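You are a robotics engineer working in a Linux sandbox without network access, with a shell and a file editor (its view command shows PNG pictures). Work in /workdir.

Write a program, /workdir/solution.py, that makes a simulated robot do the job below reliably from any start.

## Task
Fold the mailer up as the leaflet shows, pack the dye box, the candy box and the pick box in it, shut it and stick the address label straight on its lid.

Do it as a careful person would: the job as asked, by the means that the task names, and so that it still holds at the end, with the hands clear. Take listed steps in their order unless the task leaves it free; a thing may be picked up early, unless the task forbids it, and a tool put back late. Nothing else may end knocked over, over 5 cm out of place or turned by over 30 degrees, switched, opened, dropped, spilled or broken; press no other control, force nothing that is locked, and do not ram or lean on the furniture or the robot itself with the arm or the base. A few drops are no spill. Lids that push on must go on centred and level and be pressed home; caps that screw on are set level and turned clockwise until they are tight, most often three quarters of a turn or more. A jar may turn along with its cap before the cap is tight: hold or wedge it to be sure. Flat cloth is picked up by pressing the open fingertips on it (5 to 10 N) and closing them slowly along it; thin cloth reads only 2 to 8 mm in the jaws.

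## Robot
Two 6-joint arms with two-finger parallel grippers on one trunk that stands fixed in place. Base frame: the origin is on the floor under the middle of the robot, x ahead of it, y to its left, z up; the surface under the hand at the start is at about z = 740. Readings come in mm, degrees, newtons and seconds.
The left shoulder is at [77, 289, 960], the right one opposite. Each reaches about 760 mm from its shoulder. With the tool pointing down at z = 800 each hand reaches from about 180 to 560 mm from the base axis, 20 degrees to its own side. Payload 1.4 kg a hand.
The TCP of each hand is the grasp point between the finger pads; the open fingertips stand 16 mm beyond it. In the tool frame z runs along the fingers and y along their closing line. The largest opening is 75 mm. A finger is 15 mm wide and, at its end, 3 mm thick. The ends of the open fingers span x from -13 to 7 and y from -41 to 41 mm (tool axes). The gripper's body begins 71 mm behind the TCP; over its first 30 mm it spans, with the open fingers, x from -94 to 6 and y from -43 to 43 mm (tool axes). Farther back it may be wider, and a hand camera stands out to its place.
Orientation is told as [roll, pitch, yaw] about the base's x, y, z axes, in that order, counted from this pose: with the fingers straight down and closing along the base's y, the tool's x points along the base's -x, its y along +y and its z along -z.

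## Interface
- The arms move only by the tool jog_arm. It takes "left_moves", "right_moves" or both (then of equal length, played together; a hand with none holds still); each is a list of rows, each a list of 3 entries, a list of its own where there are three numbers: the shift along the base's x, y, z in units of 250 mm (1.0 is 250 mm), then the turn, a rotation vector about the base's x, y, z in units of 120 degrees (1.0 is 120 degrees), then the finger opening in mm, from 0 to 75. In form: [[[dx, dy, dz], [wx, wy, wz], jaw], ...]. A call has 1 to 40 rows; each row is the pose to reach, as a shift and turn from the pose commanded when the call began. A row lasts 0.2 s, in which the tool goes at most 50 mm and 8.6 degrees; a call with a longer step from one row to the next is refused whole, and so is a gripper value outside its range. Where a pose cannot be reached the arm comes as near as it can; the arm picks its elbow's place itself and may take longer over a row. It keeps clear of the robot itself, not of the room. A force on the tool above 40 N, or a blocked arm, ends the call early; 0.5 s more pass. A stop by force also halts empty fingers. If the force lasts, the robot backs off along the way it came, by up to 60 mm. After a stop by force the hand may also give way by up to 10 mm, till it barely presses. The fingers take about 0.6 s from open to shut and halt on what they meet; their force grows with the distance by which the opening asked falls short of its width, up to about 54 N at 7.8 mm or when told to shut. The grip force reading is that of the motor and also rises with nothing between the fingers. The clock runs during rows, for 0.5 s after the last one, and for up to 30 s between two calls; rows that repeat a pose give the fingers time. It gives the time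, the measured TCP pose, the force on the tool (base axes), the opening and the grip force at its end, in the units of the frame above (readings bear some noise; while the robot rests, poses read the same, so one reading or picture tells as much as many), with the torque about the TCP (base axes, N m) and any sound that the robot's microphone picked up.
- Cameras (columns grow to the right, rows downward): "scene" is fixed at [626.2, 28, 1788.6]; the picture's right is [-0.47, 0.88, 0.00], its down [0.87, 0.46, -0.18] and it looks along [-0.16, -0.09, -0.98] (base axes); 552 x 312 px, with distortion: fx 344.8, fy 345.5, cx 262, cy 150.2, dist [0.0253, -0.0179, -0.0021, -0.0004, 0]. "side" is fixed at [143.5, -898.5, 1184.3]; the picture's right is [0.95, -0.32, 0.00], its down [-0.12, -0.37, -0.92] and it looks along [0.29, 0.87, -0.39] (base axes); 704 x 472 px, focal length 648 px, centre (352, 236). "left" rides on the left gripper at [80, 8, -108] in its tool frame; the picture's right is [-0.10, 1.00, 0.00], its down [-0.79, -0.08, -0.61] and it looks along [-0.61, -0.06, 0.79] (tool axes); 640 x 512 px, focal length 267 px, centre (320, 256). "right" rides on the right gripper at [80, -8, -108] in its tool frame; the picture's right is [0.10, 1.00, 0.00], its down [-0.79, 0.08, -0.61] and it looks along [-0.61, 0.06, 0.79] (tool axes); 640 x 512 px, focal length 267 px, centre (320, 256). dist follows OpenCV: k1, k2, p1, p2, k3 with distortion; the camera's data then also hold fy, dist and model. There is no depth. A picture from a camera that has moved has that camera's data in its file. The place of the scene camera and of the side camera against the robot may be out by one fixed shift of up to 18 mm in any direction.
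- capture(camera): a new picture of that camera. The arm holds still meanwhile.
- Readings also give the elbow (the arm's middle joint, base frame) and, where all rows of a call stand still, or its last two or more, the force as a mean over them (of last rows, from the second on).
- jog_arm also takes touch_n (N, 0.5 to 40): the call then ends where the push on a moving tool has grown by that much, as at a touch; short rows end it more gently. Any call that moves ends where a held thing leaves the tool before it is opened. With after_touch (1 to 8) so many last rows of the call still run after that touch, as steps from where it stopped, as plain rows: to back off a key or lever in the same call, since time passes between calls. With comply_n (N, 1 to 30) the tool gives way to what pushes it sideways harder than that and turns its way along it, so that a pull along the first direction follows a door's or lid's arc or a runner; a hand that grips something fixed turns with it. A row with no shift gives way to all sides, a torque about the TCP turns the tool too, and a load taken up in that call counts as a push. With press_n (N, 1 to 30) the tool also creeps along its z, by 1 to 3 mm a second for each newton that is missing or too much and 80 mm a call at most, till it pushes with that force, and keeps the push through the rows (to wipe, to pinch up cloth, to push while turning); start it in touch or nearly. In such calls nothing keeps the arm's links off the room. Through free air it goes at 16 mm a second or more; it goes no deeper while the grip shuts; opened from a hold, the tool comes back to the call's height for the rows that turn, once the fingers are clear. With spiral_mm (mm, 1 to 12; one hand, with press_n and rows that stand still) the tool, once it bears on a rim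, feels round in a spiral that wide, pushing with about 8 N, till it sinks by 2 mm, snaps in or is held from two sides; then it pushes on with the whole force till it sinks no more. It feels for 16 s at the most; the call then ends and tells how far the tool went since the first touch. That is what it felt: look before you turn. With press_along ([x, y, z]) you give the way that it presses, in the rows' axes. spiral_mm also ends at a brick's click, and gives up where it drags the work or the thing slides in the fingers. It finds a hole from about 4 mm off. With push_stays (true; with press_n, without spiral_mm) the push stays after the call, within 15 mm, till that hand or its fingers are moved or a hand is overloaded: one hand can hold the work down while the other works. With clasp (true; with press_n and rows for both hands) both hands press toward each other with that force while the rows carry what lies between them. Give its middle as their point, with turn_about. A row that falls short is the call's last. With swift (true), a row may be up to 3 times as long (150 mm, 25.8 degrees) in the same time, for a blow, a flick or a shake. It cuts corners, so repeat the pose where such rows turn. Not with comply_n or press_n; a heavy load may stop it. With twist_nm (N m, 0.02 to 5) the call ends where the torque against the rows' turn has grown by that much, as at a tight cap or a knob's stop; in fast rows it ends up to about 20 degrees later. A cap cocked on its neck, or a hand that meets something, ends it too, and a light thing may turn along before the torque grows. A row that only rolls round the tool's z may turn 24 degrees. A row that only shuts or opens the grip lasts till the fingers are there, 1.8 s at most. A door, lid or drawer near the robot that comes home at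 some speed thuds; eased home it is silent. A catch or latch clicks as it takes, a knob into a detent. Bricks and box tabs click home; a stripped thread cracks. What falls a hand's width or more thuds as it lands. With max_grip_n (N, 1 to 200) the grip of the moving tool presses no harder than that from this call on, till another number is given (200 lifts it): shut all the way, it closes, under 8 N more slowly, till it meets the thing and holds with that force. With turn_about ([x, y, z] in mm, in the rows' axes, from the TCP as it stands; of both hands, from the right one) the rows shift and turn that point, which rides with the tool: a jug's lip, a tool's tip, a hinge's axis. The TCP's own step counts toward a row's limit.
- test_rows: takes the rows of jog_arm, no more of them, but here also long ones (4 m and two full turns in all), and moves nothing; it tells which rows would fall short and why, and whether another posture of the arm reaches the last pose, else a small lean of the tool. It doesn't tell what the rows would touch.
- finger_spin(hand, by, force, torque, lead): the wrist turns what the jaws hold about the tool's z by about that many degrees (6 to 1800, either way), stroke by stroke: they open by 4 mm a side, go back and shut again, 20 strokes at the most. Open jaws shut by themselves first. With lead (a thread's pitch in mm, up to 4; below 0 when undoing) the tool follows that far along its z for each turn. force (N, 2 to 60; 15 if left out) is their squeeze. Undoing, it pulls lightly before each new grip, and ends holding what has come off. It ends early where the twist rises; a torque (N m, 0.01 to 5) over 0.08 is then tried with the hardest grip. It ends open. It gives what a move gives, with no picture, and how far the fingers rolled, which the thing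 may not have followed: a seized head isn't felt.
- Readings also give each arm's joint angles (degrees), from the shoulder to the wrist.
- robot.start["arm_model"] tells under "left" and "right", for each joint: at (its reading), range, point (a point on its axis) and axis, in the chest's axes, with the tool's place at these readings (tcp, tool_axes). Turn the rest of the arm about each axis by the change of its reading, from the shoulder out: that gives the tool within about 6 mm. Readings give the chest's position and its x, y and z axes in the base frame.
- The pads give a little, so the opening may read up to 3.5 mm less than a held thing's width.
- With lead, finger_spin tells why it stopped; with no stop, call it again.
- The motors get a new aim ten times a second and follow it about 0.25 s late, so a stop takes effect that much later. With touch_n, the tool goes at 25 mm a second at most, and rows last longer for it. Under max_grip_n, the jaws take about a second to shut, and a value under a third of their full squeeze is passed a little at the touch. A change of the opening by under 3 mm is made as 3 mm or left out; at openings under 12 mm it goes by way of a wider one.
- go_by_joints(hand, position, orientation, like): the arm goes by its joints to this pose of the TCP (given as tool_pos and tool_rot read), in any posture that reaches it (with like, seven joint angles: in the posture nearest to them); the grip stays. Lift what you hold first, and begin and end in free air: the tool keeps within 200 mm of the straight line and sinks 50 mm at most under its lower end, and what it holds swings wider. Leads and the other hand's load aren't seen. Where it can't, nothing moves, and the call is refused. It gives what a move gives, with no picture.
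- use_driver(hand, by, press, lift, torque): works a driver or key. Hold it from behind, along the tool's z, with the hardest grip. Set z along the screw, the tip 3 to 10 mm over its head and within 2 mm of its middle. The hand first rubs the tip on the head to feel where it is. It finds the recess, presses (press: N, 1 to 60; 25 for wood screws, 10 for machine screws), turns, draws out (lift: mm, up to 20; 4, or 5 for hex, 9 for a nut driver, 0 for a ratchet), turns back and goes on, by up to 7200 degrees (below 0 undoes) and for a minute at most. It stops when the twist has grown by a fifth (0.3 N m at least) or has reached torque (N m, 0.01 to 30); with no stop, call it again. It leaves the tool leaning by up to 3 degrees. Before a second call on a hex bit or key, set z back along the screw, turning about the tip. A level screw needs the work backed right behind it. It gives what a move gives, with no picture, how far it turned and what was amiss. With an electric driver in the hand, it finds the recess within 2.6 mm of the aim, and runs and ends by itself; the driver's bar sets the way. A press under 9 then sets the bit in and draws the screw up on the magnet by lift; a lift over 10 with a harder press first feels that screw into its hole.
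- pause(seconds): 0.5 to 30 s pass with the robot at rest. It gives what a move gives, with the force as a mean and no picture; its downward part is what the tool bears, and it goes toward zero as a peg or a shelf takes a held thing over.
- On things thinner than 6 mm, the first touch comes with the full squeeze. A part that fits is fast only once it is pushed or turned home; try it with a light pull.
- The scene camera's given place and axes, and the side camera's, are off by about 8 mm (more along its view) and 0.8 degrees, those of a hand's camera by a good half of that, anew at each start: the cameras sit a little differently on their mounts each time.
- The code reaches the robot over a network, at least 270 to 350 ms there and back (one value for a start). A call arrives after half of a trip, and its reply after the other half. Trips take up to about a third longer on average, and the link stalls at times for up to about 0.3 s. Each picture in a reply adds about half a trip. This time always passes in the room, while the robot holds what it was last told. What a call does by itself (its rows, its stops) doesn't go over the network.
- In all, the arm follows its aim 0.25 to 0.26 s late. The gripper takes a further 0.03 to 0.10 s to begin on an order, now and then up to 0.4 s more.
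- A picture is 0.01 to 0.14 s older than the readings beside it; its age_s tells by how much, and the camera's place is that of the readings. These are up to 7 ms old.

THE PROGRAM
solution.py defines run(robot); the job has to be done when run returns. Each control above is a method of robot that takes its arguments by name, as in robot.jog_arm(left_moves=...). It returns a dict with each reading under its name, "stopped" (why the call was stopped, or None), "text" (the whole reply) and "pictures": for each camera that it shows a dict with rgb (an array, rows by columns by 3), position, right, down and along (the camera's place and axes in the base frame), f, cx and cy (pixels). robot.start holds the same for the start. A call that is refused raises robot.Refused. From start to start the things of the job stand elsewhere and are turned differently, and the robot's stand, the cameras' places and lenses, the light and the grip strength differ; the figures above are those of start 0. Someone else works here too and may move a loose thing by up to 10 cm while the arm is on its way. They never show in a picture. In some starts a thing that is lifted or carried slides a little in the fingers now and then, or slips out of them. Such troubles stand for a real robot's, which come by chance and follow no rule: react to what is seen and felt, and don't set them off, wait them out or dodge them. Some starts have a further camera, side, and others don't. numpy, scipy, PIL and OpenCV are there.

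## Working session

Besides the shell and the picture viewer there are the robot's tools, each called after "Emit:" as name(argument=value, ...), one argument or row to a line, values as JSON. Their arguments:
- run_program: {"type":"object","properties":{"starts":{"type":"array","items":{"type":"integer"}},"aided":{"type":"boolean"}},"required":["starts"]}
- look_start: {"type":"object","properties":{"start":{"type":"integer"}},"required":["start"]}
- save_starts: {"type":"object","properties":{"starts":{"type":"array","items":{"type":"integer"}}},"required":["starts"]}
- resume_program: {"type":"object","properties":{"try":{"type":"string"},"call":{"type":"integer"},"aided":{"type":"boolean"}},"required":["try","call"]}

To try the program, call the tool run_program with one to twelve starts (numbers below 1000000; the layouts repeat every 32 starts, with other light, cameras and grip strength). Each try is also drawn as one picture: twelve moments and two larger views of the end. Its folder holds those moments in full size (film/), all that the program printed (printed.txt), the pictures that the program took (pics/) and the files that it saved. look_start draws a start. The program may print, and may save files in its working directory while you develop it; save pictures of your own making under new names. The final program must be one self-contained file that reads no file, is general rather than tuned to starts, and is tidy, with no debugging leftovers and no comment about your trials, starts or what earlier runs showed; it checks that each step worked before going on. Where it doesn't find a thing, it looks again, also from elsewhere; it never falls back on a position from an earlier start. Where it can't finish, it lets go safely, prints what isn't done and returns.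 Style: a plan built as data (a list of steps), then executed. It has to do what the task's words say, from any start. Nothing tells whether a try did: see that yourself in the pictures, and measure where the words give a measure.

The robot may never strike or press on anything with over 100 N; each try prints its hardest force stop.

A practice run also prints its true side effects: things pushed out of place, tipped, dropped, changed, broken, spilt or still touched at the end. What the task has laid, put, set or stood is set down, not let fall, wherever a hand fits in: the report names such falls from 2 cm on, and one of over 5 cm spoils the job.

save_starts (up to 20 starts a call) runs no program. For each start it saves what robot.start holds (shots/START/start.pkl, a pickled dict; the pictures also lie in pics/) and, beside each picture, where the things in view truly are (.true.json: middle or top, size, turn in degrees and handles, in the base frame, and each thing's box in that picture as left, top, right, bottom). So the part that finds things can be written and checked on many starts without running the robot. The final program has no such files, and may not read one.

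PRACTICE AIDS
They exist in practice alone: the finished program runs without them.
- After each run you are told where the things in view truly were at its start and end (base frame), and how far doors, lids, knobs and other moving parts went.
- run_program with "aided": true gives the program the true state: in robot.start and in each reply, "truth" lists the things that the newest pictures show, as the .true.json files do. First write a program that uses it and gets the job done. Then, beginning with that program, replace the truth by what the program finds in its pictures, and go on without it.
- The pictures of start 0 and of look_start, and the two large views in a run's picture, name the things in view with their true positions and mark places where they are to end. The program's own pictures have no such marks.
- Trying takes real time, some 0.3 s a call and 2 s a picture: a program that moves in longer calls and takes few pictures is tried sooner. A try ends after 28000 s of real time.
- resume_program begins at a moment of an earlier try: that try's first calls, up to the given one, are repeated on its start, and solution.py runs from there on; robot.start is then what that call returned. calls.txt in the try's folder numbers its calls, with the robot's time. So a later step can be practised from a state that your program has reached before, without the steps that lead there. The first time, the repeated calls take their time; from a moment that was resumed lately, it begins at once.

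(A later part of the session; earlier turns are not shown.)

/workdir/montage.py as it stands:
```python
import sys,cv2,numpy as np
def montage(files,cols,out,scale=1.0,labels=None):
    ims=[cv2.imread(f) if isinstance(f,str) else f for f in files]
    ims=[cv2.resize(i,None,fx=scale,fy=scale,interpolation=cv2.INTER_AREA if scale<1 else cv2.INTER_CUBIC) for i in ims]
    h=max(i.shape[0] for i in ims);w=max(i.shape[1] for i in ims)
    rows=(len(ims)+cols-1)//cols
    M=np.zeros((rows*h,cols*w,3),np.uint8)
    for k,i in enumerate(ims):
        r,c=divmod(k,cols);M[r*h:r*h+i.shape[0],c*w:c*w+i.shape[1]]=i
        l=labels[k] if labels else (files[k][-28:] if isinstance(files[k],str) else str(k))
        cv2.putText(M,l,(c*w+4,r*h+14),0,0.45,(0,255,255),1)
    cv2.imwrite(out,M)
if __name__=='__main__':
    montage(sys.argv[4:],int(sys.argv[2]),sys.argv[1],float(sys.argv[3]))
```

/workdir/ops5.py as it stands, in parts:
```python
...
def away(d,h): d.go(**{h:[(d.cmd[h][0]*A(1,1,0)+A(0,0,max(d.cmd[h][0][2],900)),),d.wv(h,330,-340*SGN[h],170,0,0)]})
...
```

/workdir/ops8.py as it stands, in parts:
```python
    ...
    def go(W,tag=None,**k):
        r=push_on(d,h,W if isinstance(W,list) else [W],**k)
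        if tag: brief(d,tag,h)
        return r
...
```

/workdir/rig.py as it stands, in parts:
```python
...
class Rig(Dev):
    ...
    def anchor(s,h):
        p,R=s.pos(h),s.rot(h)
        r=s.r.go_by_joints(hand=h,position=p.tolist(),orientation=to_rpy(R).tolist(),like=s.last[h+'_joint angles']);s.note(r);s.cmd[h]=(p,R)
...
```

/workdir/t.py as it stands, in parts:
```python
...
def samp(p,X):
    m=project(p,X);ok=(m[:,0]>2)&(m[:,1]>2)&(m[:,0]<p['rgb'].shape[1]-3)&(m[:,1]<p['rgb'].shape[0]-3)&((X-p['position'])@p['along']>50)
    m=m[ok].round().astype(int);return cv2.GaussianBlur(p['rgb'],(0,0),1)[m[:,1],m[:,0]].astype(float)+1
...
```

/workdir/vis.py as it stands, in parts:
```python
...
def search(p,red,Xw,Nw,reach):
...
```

```bash
cd /workdir; cat > solution.py <<'E'
import sys; sys.path.insert(0,'/workdir')
from ops9 import *
def run(robot):
    d=Rig(robot);see(d)
    for h in HANDS: d.anchor(h);away(d,h)
    h='right'
    for tip,R in (((60,40,150),np.eye(3)),((150,10,200),Ry(15)@Rz(90)),((120,-60,140),Ry(30)@Rz(90))):
        d.go(**{h:wp(d,h,tip,R@BASE_R,0)},hold=2);d.cap(h)
E
grep -n "go_by\|capture" runs/089_start28/calls.txt | awk '{print $1,$2,$3,$4,$5}' | tail -32 | tr '\n' ';'
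```

```text
361:361 682.5 s capture ;363:363 686.3 s capture ;365:365 689.1 s capture ;368:368 693.5 s capture ;370:370 698.2 s capture ;372:372 700.3 s capture ;373:373 700.8 s capture ;374:374 701.3 s capture ;375:375 701.8 s capture ;377:377 704.8 s go_by_joints ;379:379 706.5 s capture ;380:380 707.0 s capture ;383:383 713.0 s capture ;385:385 715.2 s capture ;387:387 717.0 s capture ;388:388 717.5 s capture ;389:389 718.0 s capture ;390:390 718.4 s capture ;391:391 719.6 s go_by_joints ;396:396 728.5 s capture ;398:398 730.8 s capture ;399:399 732.0 s go_by_joints ;401:401 734.6 s capture ;402:402 735.1 s capture ;407:407 746.2 s capture ;409:409 749.9 s capture ;411:411 752.0 s capture ;413:413 754.1 s capture ;415:415 757.1 s capture ;417:417 759.8 s capture ;418:418 760.3 s capture ;419:419 760.7 s capture ;
```

Emit:
resume_program(
  try="068_start28",
  call=239,
  aided=true,
)

```text
start 28: the program ran to its end; ended at 450 s after 12 calls; force stops 0; side effects: none; picture: runs/106_start28/film.png
truly, at the start (base frame, mm): mailer middle [398.0, -48.0, 741.0], turned -91.0 degrees; dye box middle [297.0, 176.0, 748.0], turned -103.0 degrees; mailer inside top [402.0, -48.0, 743.0], turned -91.0 degrees; candy box middle [419.0, 259.0, 748.0], turned -114.0 degrees; pick box middle [312.0, -389.0, 748.0], turned 175.0 degrees; address label middle [557.0, -285.0, 815.0], turned -121.0 degrees; mailer left front ear middle [308.0, 79.0, 741.0], turned to -0.0 degrees (shut 90.0, open 0.0); mailer right front ear middle [303.0, -173.0, 741.0], turned to -0.0 degrees (shut 90.0, open 0.0); mailer right outer wall middle [396.0, -187.0, 741.0], turned to -0.0 degrees (shut 90.0, open 0.0); mailer right wall top middle [395.0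, -225.0, 741.0], turned to 0.0 degrees (shut 90.0, open 0.0); mailer left wall top middle [401.0, 128.0, 741.0], turned to 0.0 degrees (shut 90.0, open 0.0); mailer left outer wall middle [400.0, 90.0, 741.0], turned to -0.0 degrees (shut 90.0, open 0.0); mailer right inner wall middle [395.0, -263.0, 741.0], turned to 0.0 degrees (shut 90.0, open 0.0); mailer left inner wall middle [402.0, 166.0, 741.0], turned to 0.0 degrees (shut 90.0, open 0.0); mailer right back ear middle [489.0, -176.0, 741.0], turned to 0.0 degrees (shut 90.0, open 0.0); mailer front wall middle [304.0, -47.0, 741.0], turned to 0.0 degrees (shut 90.0, open 0.0)
truly, at the end (base frame, mm): mailer middle [399.0, -23.0, 742.0], turned -96.0 degrees; dye box middle [272.0, 265.0, 748.0], turned -103.0 degrees; mailer inside top [403.0, -23.0, 743.0], turned -96.0 degrees; candy box middle [512.0, 267.0, 748.0], turned -1.0 degrees; pick box middle [312.0, -389.0, 748.0], turned 175.0 degrees; address label middle [557.0, -285.0, 815.0], turned -121.0 degrees; mailer right front ear middle [309.0, -141.0, 770.0], turned to 0.2 degrees (shut 90.0, open 0.0); fresh egg middle [318.0, 356.0, 772.0], turned -90.0 degrees; mailer right outer wall middle [385.0, -161.0, 742.0], turned to 0.0 degrees (shut 90.0, open 0.0); fresh egg middle [390.0, 356.0, 772.0], turned -90.0 degrees; mailer right wall top middle [381.0, -199.0, 742.0], turned to 0.2 degrees (shut 90.0, open 0.0); mailer right inner wall middle [377.0, -235.0, 752.0], turned to 16.7 degrees (shut 90.0, open 0.0); fresh egg middle [318.0, 418.0, 772.0], turned -90.0 degrees; mailer front wall middle [322.0, -15.0, 771.0], turned to 57.4 degrees (shut 90.0, open 0.0); fresh egg middle [390.0, 418.0, 772.0], turned -90.0 degrees; pulp tray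 middle [354.0, 418.0, 749.0], turned -90.0 degrees
truly, parts that move: mailer left front ear turns from 90 (shut) to 0 (open) degrees: -0 at the start, -0 to 0.3 on the way, 0.2 at the end; mailer right front ear turns from 90 (shut) to 0 (open) degrees: -0 at the start, -0 to 0.2 on the way, 0.2 at the end; mailer right outer wall turns from 90 (shut) to 0 (open) degrees: -0 at the start, -0.1 to 0.8 on the way, 0 at the end; mailer right wall top turns from 90 (shut) to 0 (open) degrees: 0 at the start, -0.3 to 4.2 on the way, 0.2 at the end; mailer left wall top turns from 90 (shut) to 0 (open) degrees: 0 at the start, -0.8 to 2 on the way, -0.7 at the end; mailer left outer wall turns from 90 (shut) to 0 (open) degrees: -0 at the start, -0.1 to 0.1 on the way, 0.1 at the end; mailer right inner wall turns from 90 (shut) to 0 (open) degrees: 0 at the start, 0 to 42 on the way, 16.7 at the end; mailer left inner wall turns from 90 (shut) to 0 (open) degrees: 0 at the start, 0 to 43.8 on the way, 16.7 at the end
  >  t=433 M[399.0, -23.0] -96.0 t0 FW=57 RIW=17
```

```bash
cd /workdir; python3 montage.py v/m.png 2 1.0 runs/106_start28/pics/*right.png; ls runs/106_start28/pics/*right.png
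```

```text
runs/106_start28/pics/288_right.png
runs/106_start28/pics/290_right.png
runs/106_start28/pics/292_right.png
```

View /workdir/v/m.png

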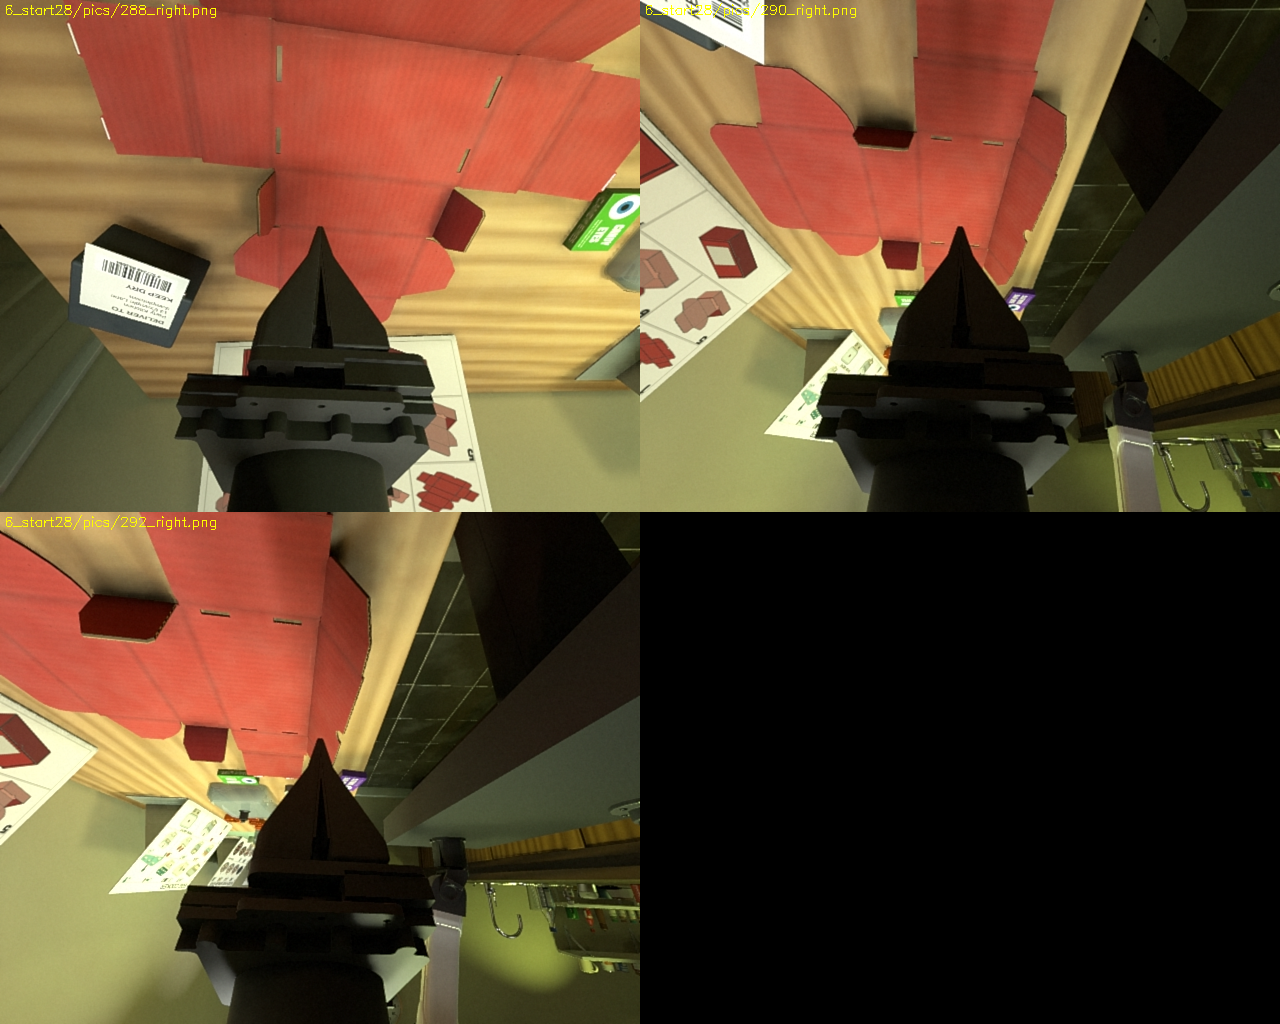

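```bash
mkdir -p /workdir/src /workdir/old; cd /workdir; cat > src/a_geometry.py <<'E'
"""Folds the mailer, packs the three boxes in it, shuts it and sticks the address label on its lid.

Lengths are in mm, angles in degrees and forces in N. Hand poses are written for the right hand in a
frame on the table (u to the right, v away from the robot, z up) and are mirrored for the left hand.
"""
import copy
import itertools
import math
import re
from dataclasses import dataclass, replace

import cv2
import numpy as np
from scipy import ndimage
from scipy.optimize import least_squares
from scipy.spatial.transform import Rotation

TABLE = 740.0
UPRIGHT = np.eye(3)


class Trouble(Exception):
    """A step did not go as it should."""


# ---------------------------------------------------------------- geometry

def vec(*values):
    return np.array(values, float)


def rotation(vector):
    return cv2.Rodrigues(np.radians(np.asarray(vector, float)))[0]


def rotation_vector(matrix):
    return Rotation.from_matrix(matrix).as_rotvec(degrees=True)


def rx(angle):
    return rotation((angle, 0, 0))


def ry(angle):
    return rotation((0, angle, 0))


def rz(angle):
    return rotation((0, 0, angle))


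def polar(angle):
    return vec(math.cos(math.radians(angle)), math.sin(math.radians(angle)))


def wrap(angle, period=360):
    return (angle + period / 2) % period - period / 2


def corners(*spans):
    return np.array(list(itertools.product(*spans)), float)


def rectangle(length, width, height=0, shift=0):
    return vec((1, 1, 0), (-1, 1, 0), (-1, -1, 0), (1, -1, 0)) * vec(length, width, 0) / 2 + vec(0, shift, height)


@dataclass
class Frame:
    """A place on the table. At a yaw of -90 its v axis points straight away from the robot."""
    x: float
    y: float
    yaw: float = -90.0

    @property
    def origin(self):
        return vec(self.x, self.y, TABLE)

    @property
    def axes(self):
        return rz(self.yaw)

    def to_base(self, points):
        return np.asarray(points, float) @ self.axes.T + self.origin

    def to_local(self, points):
        return (np.asarray(points, float) - self.origin) @ self.axes

    def place(self):
        return Frame(self.x, self.y, self.yaw)

    def put(self, other):
        self.x, self.y, self.yaw = other.x, other.y, other.yaw

    def distance(self, other):
        return math.hypot(self.x - other.x, self.y - other.y)


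def climb(score, start, steps, rounds=3):
    """Pattern search for the highest score near start."""
    best, steps = np.array(start, float), np.array(steps, float)
    top = score(best)
    for _ in range(rounds):
        for _ in range(12):
            trials = [best + sign * step for step in np.diag(steps) for sign in (1, -1)]
            scores = [score(trial) for trial in trials]
            if max(scores) <= top:
                break
            best, top = trials[int(np.argmax(scores))], max(scores)
        steps /= 2
    return best, top
E
cat > src/b_arm.py <<'E'


# ---------------------------------------------------------------- arms

TIP = 16.0                                              # fingertips beyond the TCP
DOWN = (0, 0, -1)
LEVEL = np.diag([-1.0, 1.0, -1.0])                      # tool axes at roll, pitch, yaw = 0
PLAIN = vec((0, -1, 0), (-1, 0, 0), (0, 0, -1))         # the same in a frame at a yaw of -90
JOINT_RANGE = vec((-148, 173), (-88, 118), (22, 175), (-88, 88), (2, 178), (-118, 118))
STIFFNESS = vec(320, 320, 320, 36, 15, 12)              # N m per radian
SAG = vec(0, 1.1, -1.0, 0.9, 0, 0)                      # how the links bend beyond the joint readings
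FINGER = ((16, -5.5, 2), (-6, -29, 5.5), (-28, -56, 14), (-44, -94, 23), (-55, -94, 24.5))  # z, least x, thickness


def forward(side, angles):
    """TCP, tool axes, joint points and joint axes of the left (side 1) or right (side -1) arm."""
    y = 300 * side
    points = vec((60, y, 960), (80, y, 960), (80, y, 1224), (20, y, 1469), (20, y, 1543), (20, y, 1543))
    axes = vec((0, 0, -side), (0, 1, 0), (0, 1, 0), (0, 1, 0), (-side, 0, 0), (0, 1, 0))
    turn, shift = UPRIGHT, np.zeros(3)
    for i, angle in enumerate(angles):
        step = rotation(axes[i] * angle)
        placed = turn @ points[i] + shift
        axes[i], turn = turn @ axes[i], turn @ step
        shift, points[i] = placed - turn @ points[i], placed
    return turn @ vec(64, 133.7 * side, 1543) + shift, turn @ vec((1, 0, 0), (0, 0, -side), (0, side, 0)), points, axes


def inverse(side, position, axes):
    """Joint angles for a tool pose, or None beyond the arm's length."""
    wx, wy, wz = (position - 166.3 * axes[:, 2] - 44 * axes[:, 0] - (60, 300 * side, 960)).tolist()
    (xx, yx, zx), (xy, yy, zy), (xz, yz, zz) = axes.tolist()
    swing = math.atan2(wy, wx)
    cos, sin = math.cos(swing), math.sin(swing)
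    pitch = math.atan2(zx * cos + zy * sin, zz) % math.tau
    out, up = math.hypot(wx, wy) - 20 - 74 * math.sin(pitch), wz - 74 * math.cos(pitch)
    upper, fore = 264, math.hypot(60, 245)
    bend = (out ** 2 + up ** 2 - upper ** 2 - fore ** 2) / (2 * upper * fore)
    if abs(bend) > 1:
        return None
    bend = math.acos(bend)
    shoulder = math.atan2(out, up) - math.atan2(fore * math.sin(bend), upper + fore * math.cos(bend))
    elbow = bend + math.atan2(60, 245)
    tilt = math.acos(max(-1, min(1, side * (zx * sin - zy * cos))))
    a, b, c = cos * math.cos(pitch), sin * math.cos(pitch), -math.sin(pitch)
    roll = side * math.atan2(a * yx + b * yy + c * yz, a * xx + b * xy + c * xz)
    return np.degrees((-side * swing, shoulder, elbow, pitch - shoulder - elbow, tilt, roll))


def leeway(side, position, axes):
    """How far the joints stay within their ranges."""
    angles = inverse(side, position, axes)
    if angles is None:
        return -60.0
    return min((angles - JOINT_RANGE[:, 0]).min(), (JOINT_RANGE[:, 1] - angles).min())


def within_reach(side, position, axes):
    """The pose itself, or the nearest one pitched about the fingertips that the arm reaches."""
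    if leeway(side, position, axes) > 0.5:
        return position, axes
    tip = position + TIP * axes[:, 2]
    across = vec(300 * side - tip[1], tip[0] - 60, 0)
    for angle, sign in itertools.product(range(1, 50), (1, -1)):
        pitched = rotation(across / np.linalg.norm(across) * angle * sign) @ axes
        if leeway(side, tip - TIP * pitched[:, 2], pitched) > 0.5:
            return tip - TIP * pitched[:, 2], pitched
    raise Trouble("a pose is out of reach")


def gripper_parts(jaw):
    """The gripper as convex sets of points in tool axes: finger pieces, body, motor and camera."""
    parts = [np.vstack([corners((x, 6.5), (sign * jaw / 2, sign * (jaw / 2 + thick)), (z,)) for z, x, thick in pair])
             for pair in zip(FINGER, FINGER[1:]) for sign in (1, -1)]
    motor = vec(*[(*(30 * polar(angle) - (44, 0)), z) for angle in range(0, 360, 45) for z in (-81, -205)])
    return parts + [corners((-94, 7), (-43, 43), (-53, -81)), motor, corners((-15, 108), (-20, 20), (-106, -140))]


@dataclass
class Spot:
    """A pose of the hand, given by where a fingertip is."""
    tip: tuple
    turn: np.ndarray = None     # from fingers down, closing along u
    jaw: float = 0
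    push: tuple = (0, 0, 0)     # force that the tip is to exert
    finger: int = 0             # which tip: 0 midway; unturned, 1 is the outer and -1 the inner one
    grip: float = None          # opening to ask for, where the card is to keep the fingers at jaw

    def __post_init__(self):
        self.tip = np.array(self.tip, float)
        self.turn = UPRIGHT if self.turn is None else self.turn

    def shifted(self, u=0, v=0, z=0):
        return replace(self, tip=self.tip + (u, v, z))

    def backed(self, distance):
        """The same pose, drawn back along the fingers."""
        return replace(self, tip=self.tip + distance * self.turn[:, 2])


class Hand:
    """One arm. It keeps track of its commanded pose and allows for the give of its joints."""

    def __init__(self, rig, name, frame):
        self.rig, self.name, self.frame = rig, name, frame
        self.side = 1 if name == "left" else -1
        self.mirror = np.diag([-self.side, 1.0, 1.0])
        self.offsets = SAG.copy()       # true minus read joint angles
        self.mount = np.zeros(6)        # shift and turn of the camera on its mount
        self.aim, self.jaw = self.reading(), min(75.0, self.opening)

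    @property
    def other(self):
        return self.rig.right if self.side == 1 else self.rig.left

    @property
    def opening(self):
        return self.rig.last[self.name + "_opening"]

    def reading(self):
        turn = Rotation.from_euler("xyz", self.rig.last[self.name + "_tool_rot"], degrees=True).as_matrix()
        return vec(*self.rig.last[self.name + "_tool_pos"]), turn @ LEVEL

    def true_pose(self):
        """TCP, tool axes, joint points and joint axes as they truly are."""
        return forward(self.side, inverse(self.side, *self.reading()) + self.offsets)

    def spot(self, finger=0):
        """Where the hand is now, in its frame."""
        position, axes = self.true_pose()[:2]
        turn = self.mirror @ self.frame.axes.T @ axes @ np.diag([1, -self.side, 1]) @ PLAIN.T
        tip = self.mirror @ self.frame.to_local(position) + turn @ vec(finger * self.opening / 2, 0, -TIP)
        return Spot(tip, turn, self.opening, finger=finger, grip=self.jaw)

    def pose(self, spot, frame=None):
        """TCP and tool axes for a spot."""
        frame = frame or self.frame
        centre = spot.tip - spot.turn @ vec(spot.finger * spot.jaw / 2, 0, -TIP)
        axes = frame.axes @ self.mirror @ spot.turn @ PLAIN @ np.diag([1, -self.side, 1])
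        return frame.to_base(self.mirror @ centre), axes

    def leeway(self, spots, frame=None):
        return min(leeway(self.side, *self.pose(spot, frame)) for spot in spots)

    def lever(self, angles, point):
        """Joint torques in N m per newton at a point."""
        points, axes = forward(self.side, angles)[2:]
        return np.cross(axes, (point - points) / 1000)

    def command(self, spot):
        """The pose and opening to command so that the hand comes to the spot and pushes as it says."""
        angles = inverse(self.side, *within_reach(self.side, *self.pose(spot)))
        torque = self.lever(angles, self.frame.to_base(self.mirror @ spot.tip)) @ self.frame.axes @ self.mirror @ spot.push
        position, axes = forward(self.side, angles - self.offsets + np.degrees(torque / STIFFNESS))[:2]
        return position, axes, spot.jaw if spot.grip is None else spot.grip

    def push(self):
        """The force that the fingertips exert, from how far the joints trail their command."""
        position, axes = self.reading()
        angles, aimed = inverse(self.side, position, axes), inverse(self.side, *within_reach(self.side, *self.aim))
        weight = 1 / vec(1, 1, 1, 0.15, 0.1, 0.1)
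        lever = self.lever(angles, position + TIP * axes[:, 2]) * weight[:, None]
        force = np.linalg.lstsq(lever, np.radians(aimed - angles) * STIFFNESS * weight, rcond=None)[0]
        return self.mirror @ self.frame.axes.T @ force

    def go(self, *spots, **options):
        return self.follow([self.command(spot) for spot in spots], **options)

    def grip(self, jaw, rest=3, **options):
        return self.follow([(*self.aim, jaw)], rest=rest, **options)

    def nudge(self, shift, **options):
        return self.follow([(self.aim[0] + shift, self.aim[1], self.jaw)], **options)

    def follow(self, goals, speed=200, spin=40, rest=0, **options):
        """Moves through commanded poses, then stands still for so many rows. Returns what was heard."""
        rows, (position, axes) = [], self.aim
        for goal, goal_axes, jaw in goals:
            turn = rotation_vector(goal_axes @ axes.T)
            count = math.ceil(5 * max(np.linalg.norm(goal - position) / speed, np.linalg.norm(turn) / spin, 1e-6))
            for share in np.arange(1, count + 1) / count:
                between = position + share * (goal - position), rotation(share * turn) @ axes
                rows.append((*within_reach(self.side, *between), jaw))
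            position, axes = goal, goal_axes
        rows += rows[-1:] * rest
        heard = ""
        while rows:
            done = self.send(rows[:40], options)
            rows, heard = rows[done:], heard + str(self.rig.last.get("heard") or "")
        return heard

    def send(self, rows, options):
        """One jog call. Returns how many of the rows are done."""
        start, start_axes = self.aim
        moves = [[((position - start) / 250).tolist(), (rotation_vector(axes @ start_axes.T) / 120).tolist(), float(jaw)]
                 for position, axes, jaw in rows]
        reply = self.rig.call("jog_arm", **{self.name + "_moves": moves}, **options)
        stopped = str(reply["stopped"] or "")
        row = re.search(r"row (\d+)", stopped)
        done = min(max(int(row.group(1)), 1), len(rows)) if row else len(rows)
        position, axes, self.jaw = rows[done - 1]
        if "press_n" in options:
            height = self.reading()[0][2] - max(0, reply[self.name + "_contact_force"][2]) / 2
            position = vec(*position[:2], height)
        self.aim = self.reading() if "now the measured" in stopped else (position, axes)
        if stopped and "left the tool" not in stopped:
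            self.aim = self.reading()
            raise Trouble(f"the {self.name} hand was stopped: {stopped}")
        return done

    def anchor(self):
        """Makes the commanded pose certain again after pressing. The hand has to be in free air."""
        position, axes = self.reading()
        angles = Rotation.from_matrix(axes @ LEVEL).as_euler("xyz", degrees=True)
        self.rig.call("go_by_joints", hand=self.name, position=position.tolist(), orientation=angles.tolist(),
                      like=self.rig.last[self.name + "_joint angles"])
        self.aim = position, axes
E
cat > src/c_mailer.py <<'E'


# ---------------------------------------------------------------- the mailer

HALF = 1.4      # half the card's thickness; the hinges lie this high


def mirrored(outline):
    return [(-u, v) for u, v in outline[::-1]]


def both_halves(outline):
    return outline + mirrored(outline)


class Panel:
    """A piece of the blank, as it lies flat: its hinge, its outline and points along that outline."""

    def __init__(self, parent, hinge, axis, outline):
        self.parent, self.hinge, self.axis = parent, vec(*hinge, HALF), vec(*axis, 0)
        self.outline = vec(*[(u, v, HALF) for u, v in outline])
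        points, tangents = [], []
        for start, end in zip(self.outline, np.roll(self.outline, -1, axis=0)):
            length = np.linalg.norm(end - start)
            count = max(1, int(length / 5))
            points += [start + (end - start) * (i + 0.5) / count for i in range(count)]
            tangents += [(end - start) / length] * count
        self.points, self.tangents = np.array(points), np.array(tangents)

    def contains(self, points):
        (u0, v0, _), (u1, v1, _) = self.outline.T, np.roll(self.outline, -1, axis=0).T
        u, v = points[:, :1], points[:, 1:2]
        return (((v0 > v) != (v1 > v)) & (u < u0 + (u1 - u0) * (v - v0) / (v1 - v0 + 1e-9))).sum(axis=1) % 2 == 1


def cut_blank():
    ear = [(100, 61.5), (149.5, 61.5), (153.5, 65.5), (153.5, 110.5), (129, 124), (100, 126.5)]
    wing = [(92.5, 131.5), (104.6, 133.6), (114.7, 138.6), (124.8, 146.1), (134.9, 156.2), (152.8, 180.8),
            (152.8, 214.5), (92.5, 236.3)]
    panels = {
        "base": Panel(None, (0, 0), (1, 0), both_halves([(103.3, -59), (103.3, 59)])),
        "front wall": Panel("base", (0, -59), (-1, 0),
                            both_halves([(3, -118.6), (7.3, -121.2), (10.3, -128.5), (100, -128.5), (100, -59)])),
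        "back wall": Panel("base", (0, 59), (1, 0), both_halves([(100, 59), (100, 129.2)])),
        "lid": Panel("back wall", (0, 129.2), (1, 0), both_halves([(92.5, 129.2), (92.5, 243.6)])),
        "tuck flap": Panel("lid", (0, 243.6), (1, 0),
                           both_halves([(88.7, 243.6), (88.7, 287), (86, 296), (79, 303.5), (70, 306.6)])),
    }
    for side, sign in (("right", 1), ("left", -1)):
        for name, parent, hinge, outline in (
                ("outer wall", "base", 103.3, [(103.3, -59.2), (173.3, -59.2), (173.3, 59.2), (103.3, 59.2)]),
                ("wall top", side + " outer wall", 173.3, [(173.3, -56), (180.1, -55.7), (180.1, 55.7), (173.3, 56)]),
                ("inner wall", side + " wall top", 180.1, [(180.1, -55.7), (247.3, -53), (247.3, 53), (180.1, 55.7)]),
                ("back ear", "back wall", 100, ear),
                ("front ear", "front wall", 100, [(u, -v) for u, v in ear[::-1]]),
                ("lid wing", "lid", 92.5, wing)):
            outline = outline if sign > 0 else mirrored(outline)
            panels[f"{side} {name}"] = Panel(parent, (sign * hinge, 0), (0, -sign), outline)
    return panels


PANELS = cut_blank()


class Mailer(Frame):
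    """The mailer: the place of its base's middle and the angle of each crease (0 flat, 90 folded)."""

    def __init__(self, x=0.0, y=0.0, yaw=-90.0):
        super().__init__(x, y, yaw)
        self.angles = dict.fromkeys(PANELS, 0.0)

    def changed(self, place=None, **angles):
        other = Mailer(*(place if place is not None else (self.x, self.y, self.yaw)))
        other.angles = {**self.angles, **angles}
        return other

    def poses(self):
        """Turn and shift of each panel, from the flat blank to the base frame."""
        poses = {"base": (self.axes, self.origin)}
        for name, panel in PANELS.items():
            if panel.parent:
                turn, shift = poses[panel.parent]
                folded = turn @ rotation(panel.axis * self.angles[name])
                poses[name] = folded, shift + (turn - folded) @ panel.hinge
        return poses

    def polygons(self):
        return [PANELS[name].outline @ turn.T + shift for name, (turn, shift) in self.poses().items()]

    def first_hit(self, eye, points):
        """Where the rays from the eye first meet card: 1 is at the points, infinite is nowhere."""
        first = np.full(len(points), np.inf)
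        for name, (turn, shift) in self.poses().items():
            start, rays = (eye - shift) @ turn, (points - eye) @ turn
            share = (HALF - start[2]) / (rays[:, 2] + 1e-9)
            hit = (share > 0) & (share < first) & PANELS[name].contains(start + share[:, None] * rays)
            first[hit] = share[hit]
        return first

    def rim(self, eye, names):
        """Points on the panels' outlines, on the face that the eye sees, and the way out across the line of sight.

        Returns each point's panel, its place on the flat blank, its place in the room and that way.
        """
        poses, parts = self.poses(), []
        for name in names:
            panel, (turn, shift) = PANELS[name], poses[name]
            face = np.sign((eye - shift) @ turn[:, 2] - HALF)
            flat = panel.points + (0, 0, HALF * face)
            placed = flat @ turn.T + shift
            out = np.cross(panel.tangents @ turn.T, eye - placed) * face
            parts.append((np.full(len(flat), name), flat, placed, out / np.linalg.norm(out, axis=1, keepdims=True)))
        return [np.concatenate(column) for column in zip(*parts)]


def with_children(names):
    """The panels that move with these creases."""
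    found = []
    for name, panel in PANELS.items():
        if name in names or panel.parent in found:
            found.append(name)
    return found
E
cat > src/d_view.py <<'E'


# ---------------------------------------------------------------- pictures

def sample(image, pixels, fill=0.0):
    grid = np.asarray(pixels, np.float32).reshape(len(pixels), -1, 2)
    if not grid.size:
        return np.zeros(pixels.shape[:-1])
    return cv2.remap(image, grid, None, cv2.INTER_LINEAR, borderValue=fill).reshape(pixels.shape[:-1])


class View:
    """A picture, the pose of its camera and what its pixels look like."""

    def __init__(self, picture):
        self.position = vec(*picture["position"])
        self.axes = vec(picture["right"], picture["down"], picture["along"]).T
        self.focal, self.centre = vec(picture["f"], picture.get("fy", picture["f"])), vec(picture["cx"], picture["cy"])
        self.rgb = picture["rgb"]
        if "dist" in picture:
            lens = vec((self.focal[0], 0, self.centre[0]), (0, self.focal[1], self.centre[1]), (0, 0, 1))
            self.rgb = cv2.undistort(self.rgb, lens, vec(*picture["dist"]))
        red, green, blue = cv2.split(cv2.GaussianBlur(self.rgb.astype(np.float32), (0, 0), 0.7) + 3)
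        self.light, self.red, self.blue = green, np.log(red / green), np.log(blue / green)
        self.redness = red - 1.7 * green
        self.card = ((self.red > 0.53) & (self.blue > -0.6) & (red > 28)).astype(np.float32)
        self.open = np.ones_like(self.card)

    def moved(self, change):
        """The same picture with its camera shifted (first three values) and turned (last three)."""
        other = copy.copy(self)
        other.position, other.axes = self.position + change[:3], rotation(change[3:]) @ self.axes
        return other

    def project(self, points):
        local = (points - self.position) @ self.axes
        return local[..., :2] / np.maximum(local[..., 2:], 1) * self.focal + self.centre

    def outline(self, polygon):
        """A polygon in the picture, cut off close before the lens."""
        depth = (polygon - self.position) @ self.axes[:, 2] - 20
        if depth.min() > 0:
            return self.project(polygon)
        kept = []
        for a, b, da, db in zip(polygon, np.roll(polygon, -1, axis=0), depth, np.roll(depth, -1)):
            if da > 0:
                kept.append(a)
            if da * db < 0:
                kept.append(a + (b - a) * da / (da - db))
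        return self.project(np.reshape(kept, (-1, 3)))

    def mask(self, polygons):
        mask = np.zeros(self.card.shape, np.uint8)
        for polygon in polygons:
            pixels = self.outline(polygon)
            if len(pixels):
                cv2.fillPoly(mask, [(pixels * 8).astype(np.int32)], 1, shift=3)
        return mask

    def cover(self, polygons, worth):
        """The sum of the worth of the pixels that the polygons cover."""
        mask = self.mask(polygons)
        return cv2.mean(worth, mask)[0] * cv2.countNonZero(mask)

    def hide(self, solids, margin):
        """Leaves out the pixels that these convex solids hide."""
        mask = np.zeros(self.card.shape, np.uint8)
        for solid in solids:
            points = ((solid[:, None] + solid[None]) / 2).reshape(-1, 3)
            points = points[(points - self.position) @ self.axes[:, 2] > 20]
            if len(points) > 2:
                cv2.fillConvexPoly(mask, cv2.convexHull(self.project(points).astype(np.int32)), 1)
        self.open[cv2.dilate(mask, np.ones((2 * margin + 1,) * 2, np.uint8)) > 0] = 0

    def card_worth(self):
        return (2 * self.card - 1) * self.open

    def find_rim(self, mailer, names, reach):
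        """Matches the outline of the panels against the background with the card's edge in the picture.

        Returns each match's panel, its place on the flat blank, the pixel found and the normal there.
        """
        panels, flat, placed, out = mailer.rim(self.position, names)
        free = np.isinf(mailer.first_hit(self.position, np.vstack([placed + out * 1.5, placed + out * 5])))
        keep = free.reshape(2, -1).all(axis=0) & ((placed - self.position) @ self.axes[:, 2] > 40)
        panels, flat, pixels = panels[keep], flat[keep], self.project(placed[keep])
        normals = self.project(placed[keep] + out[keep]) - pixels
        normals /= np.linalg.norm(normals, axis=1, keepdims=True)
        steps = np.arange(-reach - 3, reach + 3.1, 0.5)
        line = pixels[:, None] + normals[:, None] * steps[:, None]
        redness, card, seen = sample(self.redness, line), sample(self.card, line), sample(self.open, line)
        fall = redness[:, :-2] - redness[:, 2:]
        before, here, after = fall[:, 4:-6], fall[:, 5:-5], fall[:, 6:-4]
        edge = (here >= before) & (here > after) & (here > 6) & (card[:, :-12] > 0.9) & (card[:, 12:] < 0.1)
        edge &= (seen[:, :-12] > 0.9) & (seen[:, 12:] > 0.9)
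        offsets = steps[6:-6] + (before - after) / np.minimum(before + after - 2 * here, -1e-6) / 4
        nearest = np.where(edge, np.abs(offsets), np.inf).argmin(axis=1)
        rows = np.flatnonzero(edge.any(axis=1))
        found = pixels[rows] + normals[rows] * offsets[rows, nearest[rows], None]
        return panels[rows], flat[rows], found, normals[rows]


def fit(views, mailer, spread, place_spread=None, creases=(), names=tuple(PANELS), reaches=(8, 4, 2.5)):
    """Fits the cameras, the mailer's place and some of its creases to the card's edges in the pictures.

    spread and place_spread tell how far the cameras and the place may be off. Returns the views,
    the mailer, the information matrix and how many edge points fit.
    """
    sigma = np.concatenate([np.tile(spread, len(views)), place_spread or (1e-3,) * 3, [4.0] * len(creases)])
    change, first = np.zeros(len(sigma)), 6 * len(views)

    def state(change):
        angles = {name: mailer.angles[name] + step for name, step in zip(creases, change[first + 3:])}
        model = mailer.changed(vec(mailer.x, mailer.y, mailer.yaw) + change[first:first + 3], **angles)
        return [view.moved(change[6 * i:6 * i + 6]) for i, view in enumerate(views)], model

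    def misfit(change):
        moved, model = state(change)
        poses, errors = model.poses(), []
        for view, (groups, flat, found, normals) in zip(moved, matches):
            placed = np.zeros_like(flat)
            for name, rows in groups.items():
                placed[rows] = flat[rows] @ poses[name][0].T + poses[name][1]
            errors.append(((view.project(placed) - found) * normals).sum(axis=1))
        return np.concatenate(errors)

    for reach in reaches:
        moved, model = state(change)
        matches = [view.find_rim(model, names, reach) for view in moved]
        matches = [({name: panels == name for name in set(panels)}, *rest) for panels, *rest in matches]
        errors, scale = misfit(change), max(0.7, reach / 4)
        slopes = np.array([(misfit(change + step) - errors) / 0.01 for step in np.eye(len(change)) * 0.01]).T
        for _ in range(4):
            weights = 0.25 / (scale ** 2 + errors ** 2)
            information = slopes.T @ (slopes * weights[:, None])
            change -= np.linalg.solve(information + np.diag(sigma ** -2), slopes.T @ (weights * errors) + change / sigma ** 2)
            errors = misfit(change)
    return *state(change), information, int((np.abs(errors) < 1.2).sum())


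class Chart:
    """A grid of cells on the table, in base axes, to lay pictures down on."""

    def __init__(self, x=(60, 1000), y=(-750, 650), cell=4.0):
        self.corner, self.cell = vec(x[0], y[0]), cell
        self.x, self.y = np.meshgrid(np.arange(*x, cell), np.arange(*y, cell))

    def lay(self, view, image, height=0):
        return sample(image, view.project(np.dstack([self.x, self.y, np.full_like(self.x, TABLE + height)])))

    def index(self, points):
        return (np.asarray(points)[..., :2] - self.corner) / self.cell

    def draw(self, polygons):
        mask = np.zeros(self.x.shape, np.uint8)
        for polygon in polygons:
            cv2.fillPoly(mask, [(self.index(polygon) * 8).astype(np.int32)], 1, shift=3)
        return mask


def find_blank(views):
    """The flat blank's place, wherever it lies, and how well it fits (1 at best)."""
    chart, stencil = Chart((-200, 1100), (-800, 700), 8.0), Chart((-340, 340), (-340, 340), 8.0)
    worth = sum(chart.lay(view, view.card_worth()) for view in views)
    worth /= np.maximum(sum(chart.lay(view, view.open) for view in views), 1)
    best = (-np.inf, None)
    for yaw in range(-180, 180, 5):
        shape = stencil.draw(Mailer(0, 0, yaw).polygons())
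        border = cv2.dilate(shape, np.ones((9, 9), np.uint8)) - shape
        pattern = shape.astype(np.float32) - border.astype(np.float32) / 2
        _, score, _, cell = cv2.minMaxLoc(cv2.matchTemplate(worth, pattern, cv2.TM_CCORR) / np.abs(pattern).sum())
        if score > best[0]:
            best = score, Mailer(*(chart.corner + vec(*cell) * chart.cell - stencil.corner), yaw)
    return best[1], best[0]


def align(view, blank):
    """Fits a camera that may be several degrees off to the flat blank. Returns its change and that one's information."""
    worth, polygons = view.card_worth(), blank.polygons()
    rough = climb(lambda turn: view.moved(vec(0, 0, 0, *turn)).cover(polygons, worth), (0, 0, 0), (2, 2, 2), 2)[0]
    (fitted,), _, information, count = fit([view.moved(vec(0, 0, 0, *rough))], blank, (15, 15, 15, 5, 5, 5),
                                           reaches=(18, 10, 6, 4, 2.5, 2))
    return fitted, information[:6, :6], count
E
cat > src/e_rig.py <<'E'


# ---------------------------------------------------------------- the robot and its cameras

REST = Spot((340, 0, 200))                  # in HOME
HOME = Frame(330, 0)
CAMERA = vec(0, -80, 124)                   # from the fingertips of an unturned hand
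SIGHT = vec(0, 0.24, -0.97)                 # through the middle of what the gripper leaves open


def arm_solids(hand):
    """The hand and its arm as convex sets of points."""
    position, axes, joints, _ = hand.true_pose()
    ball = np.vstack([np.eye(3), -np.eye(3), corners((-1, 1), (-1, 1), (-1, 1)) / math.sqrt(3)])
    links = [np.vstack([joints[i] + ball * radius, joints[i + 1] + ball * radius]) for i, radius in ((1, 65), (2, 55), (3, 50))]
    return [part @ axes.T + position for part in gripper_parts(hand.opening)], links


def camera_pose(side, reading, view, offsets, mount):
    """Where a hand's camera truly is, from the arm's reading and the camera's given pose."""
    angles = inverse(side, *reading)
    (read, read_axes), (position, axes) = forward(side, angles)[:2], forward(side, angles + offsets)[:2]
    position = position + axes @ (read_axes.T @ (view.position - read) + mount[:3])
    return position, axes @ rotation(mount[3:]) @ read_axes.T @ view.axes


def looking_at(target, turn, distance):
    """The spot from which the hand's camera has the target in plain view."""
    return Spot(vec(*target) - turn @ (SIGHT * distance + CAMERA), turn)


class Rig:
    """The robot: its two hands, its latest readings and its cameras."""

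    def __init__(self, robot, frame):
        self.robot, self.last = robot, robot.start
        self.left, self.right = self.hands = Hand(self, "left", frame), Hand(self, "right", frame)

    def call(self, control, **arguments):
        try:
            reply = getattr(self.robot, control)(**arguments)
        except self.robot.Refused as refusal:
            raise Trouble(f"{control} was refused: {refusal}") from refusal
        self.last = reply if "left_tool_pos" in reply else self.last
        return reply

    def shoot(self, hand=None):
        """A picture from a hand's camera or the scene camera, with the robot itself left out."""
        name = hand.name if hand else "scene"
        view = View(self.call("capture", camera=name)["pictures"][name])
        if hand:
            view.hand, view.reading, view.given = hand, hand.reading(), copy.copy(view)
            view.position, view.axes = camera_pose(hand.side, view.reading, view.given, hand.offsets, hand.mount)
        for each in self.hands:
            gripper, links = arm_solids(each)
            if each is hand:
                view.hide(gripper[:-1], 14)
            else:
                view.hide(gripper + links, 10)
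        return view

    def calibrate(self, views, blank):
        """Finds the joint offsets, the camera mounts and the blank's place from pictures of the flat blank."""
        shots = []
        for view in views:
            fitted, information, count = align(view, blank)
            if count > 90:
                covariance = np.linalg.inv(information + 1e-4 * np.eye(6)) + np.diag([0.7, 0.7, 0.7, 0.15, 0.15, 0.15]) ** 2
                shots.append((view, fitted, np.linalg.cholesky(np.linalg.inv(covariance)).T))
        if min(sum(view.hand is hand for view, _, _ in shots) for hand in self.hands) < 4:
            raise Trouble("the hands' cameras do not see enough of the blank")
        spread = np.tile([1.5] * 6 + [4.0] * 3 + [0.6] * 3, 2)

        def misfit(values):
            errors, turn = [values[:24] / spread], rz(values[26])
            for view, fitted, weight in shots:
                own = values[:12] if view.hand is self.left else values[12:24]
                position, axes = camera_pose(view.hand.side, view.reading, view.given, SAG + own[:6], own[6:])
                position = blank.origin + turn.T @ (position - blank.origin - vec(*values[24:26], 0))
                errors.append(weight @ np.r_[position - fitted.position, rotation_vector(turn.T @ axes @ fitted.axes.T)])
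            return np.concatenate(errors)

        values = least_squares(misfit, least_squares(misfit, np.zeros(27)).x, loss="soft_l1", f_scale=2).x
        for hand, own in zip(self.hands, values[:24].reshape(2, 12)):
            hand.offsets, hand.mount = SAG + own[:6], own[6:]
        blank.put(Frame(blank.x + values[24], blank.y + values[25], blank.yaw + values[26]))
        for view in views:
            hand = view.hand
            view.position, view.axes = camera_pose(hand.side, view.reading, view.given, hand.offsets, hand.mount)
        return misfit(values)[24:].reshape(-1, 6)
E
cat > build.py <<'E'
import glob
open('/workdir/job.py','w').write(''.join(open(f).read() for f in sorted(glob.glob('/workdir/src/*.py'))))
E
python3 build.py; python3 - <<'E'
import sys;sys.path.insert(0,'/workdir')
import job,kin,numpy as np,time
from job import *
for side,h in((1,'left'),(-1,'right')):
    q=vec(20,30,90,60,80,40);p,R,P,Ax=forward(side,q);p2,R2,P2,A2=kin.fk(h,q,True)
    print(abs(p-p2).max(),abs(R-R2).max(),abs(P-P2).max(),abs(Ax-A2).max(),inverse(side,p,R))
t=time.time()
for i in range(1000): leeway(side,p,R)
print(time.time()-t, kin.rv([0,0,-90])@PLAIN)
E
```

```text
1.1368683772161603e-13 2.0816681711721685e-16 2.2737367544323206e-13 2.0816681711721685e-16 [20. 30. 90. 60. 80. 40.]
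1.1368683772161603e-13 2.0816681711721685e-16 2.2737367544323206e-13 2.0816681711721685e-16 [20. 30. 90. 60. 80. 40.]
0.009053468704223633 [[-1. -0.  0.]
 [-0.  1.  0.]
 [ 0.  0. -1.]]
```

```bash
cd /workdir; cat > src/f_survey.py <<'E'


# ---------------------------------------------------------------- the first look round

TOUR = ((-35, 0, 0, 350), (0, 0, 0, 360), (10, 0, 18, 330), (40, 22, 0, 330), (45, -12, -12, 290),
        (90, 28, 0, 330), (90, 0, 10, 360), (125, 5, -10, 330))      # yaw, lean out, lean back, distance


def rest(hand):
    """Takes the hand up and out to its own side."""
    frame, hand.frame = hand.frame, HOME
    here = hand.spot()
    hand.go(here.shifted(z=max(0, 180 - here.tip[2])), replace(REST, jaw=hand.jaw), speed=240)
    hand.frame = frame


def survey(rig, mailer):
    """Finds the blank, looks at it from all round and calibrates the arms on it. Returns the pictures."""
    for hand in rig.hands:
        hand.jaw = 0
        rest(hand)
    overview = [rig.shoot(), rig.shoot(rig.left), rig.shoot(rig.right)]
    blank, score = find_blank(overview)
    middle = blank.to_base((0, 50, 0))
    centre = Frame(np.clip(middle[0], 380, 450), np.clip(middle[1], -120, 60))
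    views = overview[1:]
    for hand in rig.hands:
        hand.frame = centre
        for yaw, out, back, distance in TOUR:
            spot = looking_at((50, 0, 0), rx(back) @ ry(out) @ rz(yaw), distance)
            if hand.leeway([spot]) > 1:
                hand.go(spot, speed=240, rest=2)
                views.append(rig.shoot(hand))
        rest(hand)
        hand.frame = mailer
    blank, score = find_blank(views)
    if score < 0.4:
        raise Trouble("the blank is not to be found")
    rig.residuals = rig.calibrate(views, blank)
    mailer.put(blank)
    return views
E
python3 build.py; cat > dev.py <<'E'
"""development wrapper: logging and truth (not part of the final program)"""
import sys,pickle,time,traceback
sys.path.insert(0,'/workdir')
import numpy as np
import job
from job import *
np.set_printoptions(precision=1,suppress=True,linewidth=200)
T={};FRESH=set();PICS=[];MOVES=[];N=[0]
_call=Rig.call
def note(r):
    for t in r.get('truth',[]) or []: T[t['name']]=t;FRESH.add(t['name'])
def call(self,control,**a):
    r=_call(self,control,**a);note(r);N[0]+=1
    read={k:v for k,v in self.last.items() if k not in('pictures','truth','text')}
    if control=='capture': PICS.append(dict(cam=a['camera'],pic=dict(r['pictures'][a['camera']]),read=read,n=N[0],truth=r.get('truth')))
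    else: MOVES.append(dict(n=N[0],control=control,kw={k:v for k,v in a.items() if not k.endswith('moves')},read=read,aim={h.name:h.aim for h in self.hands}))
    return r
Rig.call=call
def save(**k): pickle.dump(dict(pics=PICS,moves=MOVES,**k),open('log.pkl','wb'))
E
cat > solution.py <<'E'
import sys; sys.path.insert(0,'/workdir')
from dev import *
def run(robot):
    m=Mailer();rig=Rig(robot,m);t=time.time()
    try: views=survey(rig,m)
    finally: save()
    print(m,len(views),len(rig.residuals),'rms %.2f'%rig.residuals.std(),'%.0fs'%(time.time()-t))
    for h in rig.hands: print(h.offsets,h.mount)
E
```

```text
(no output)
```

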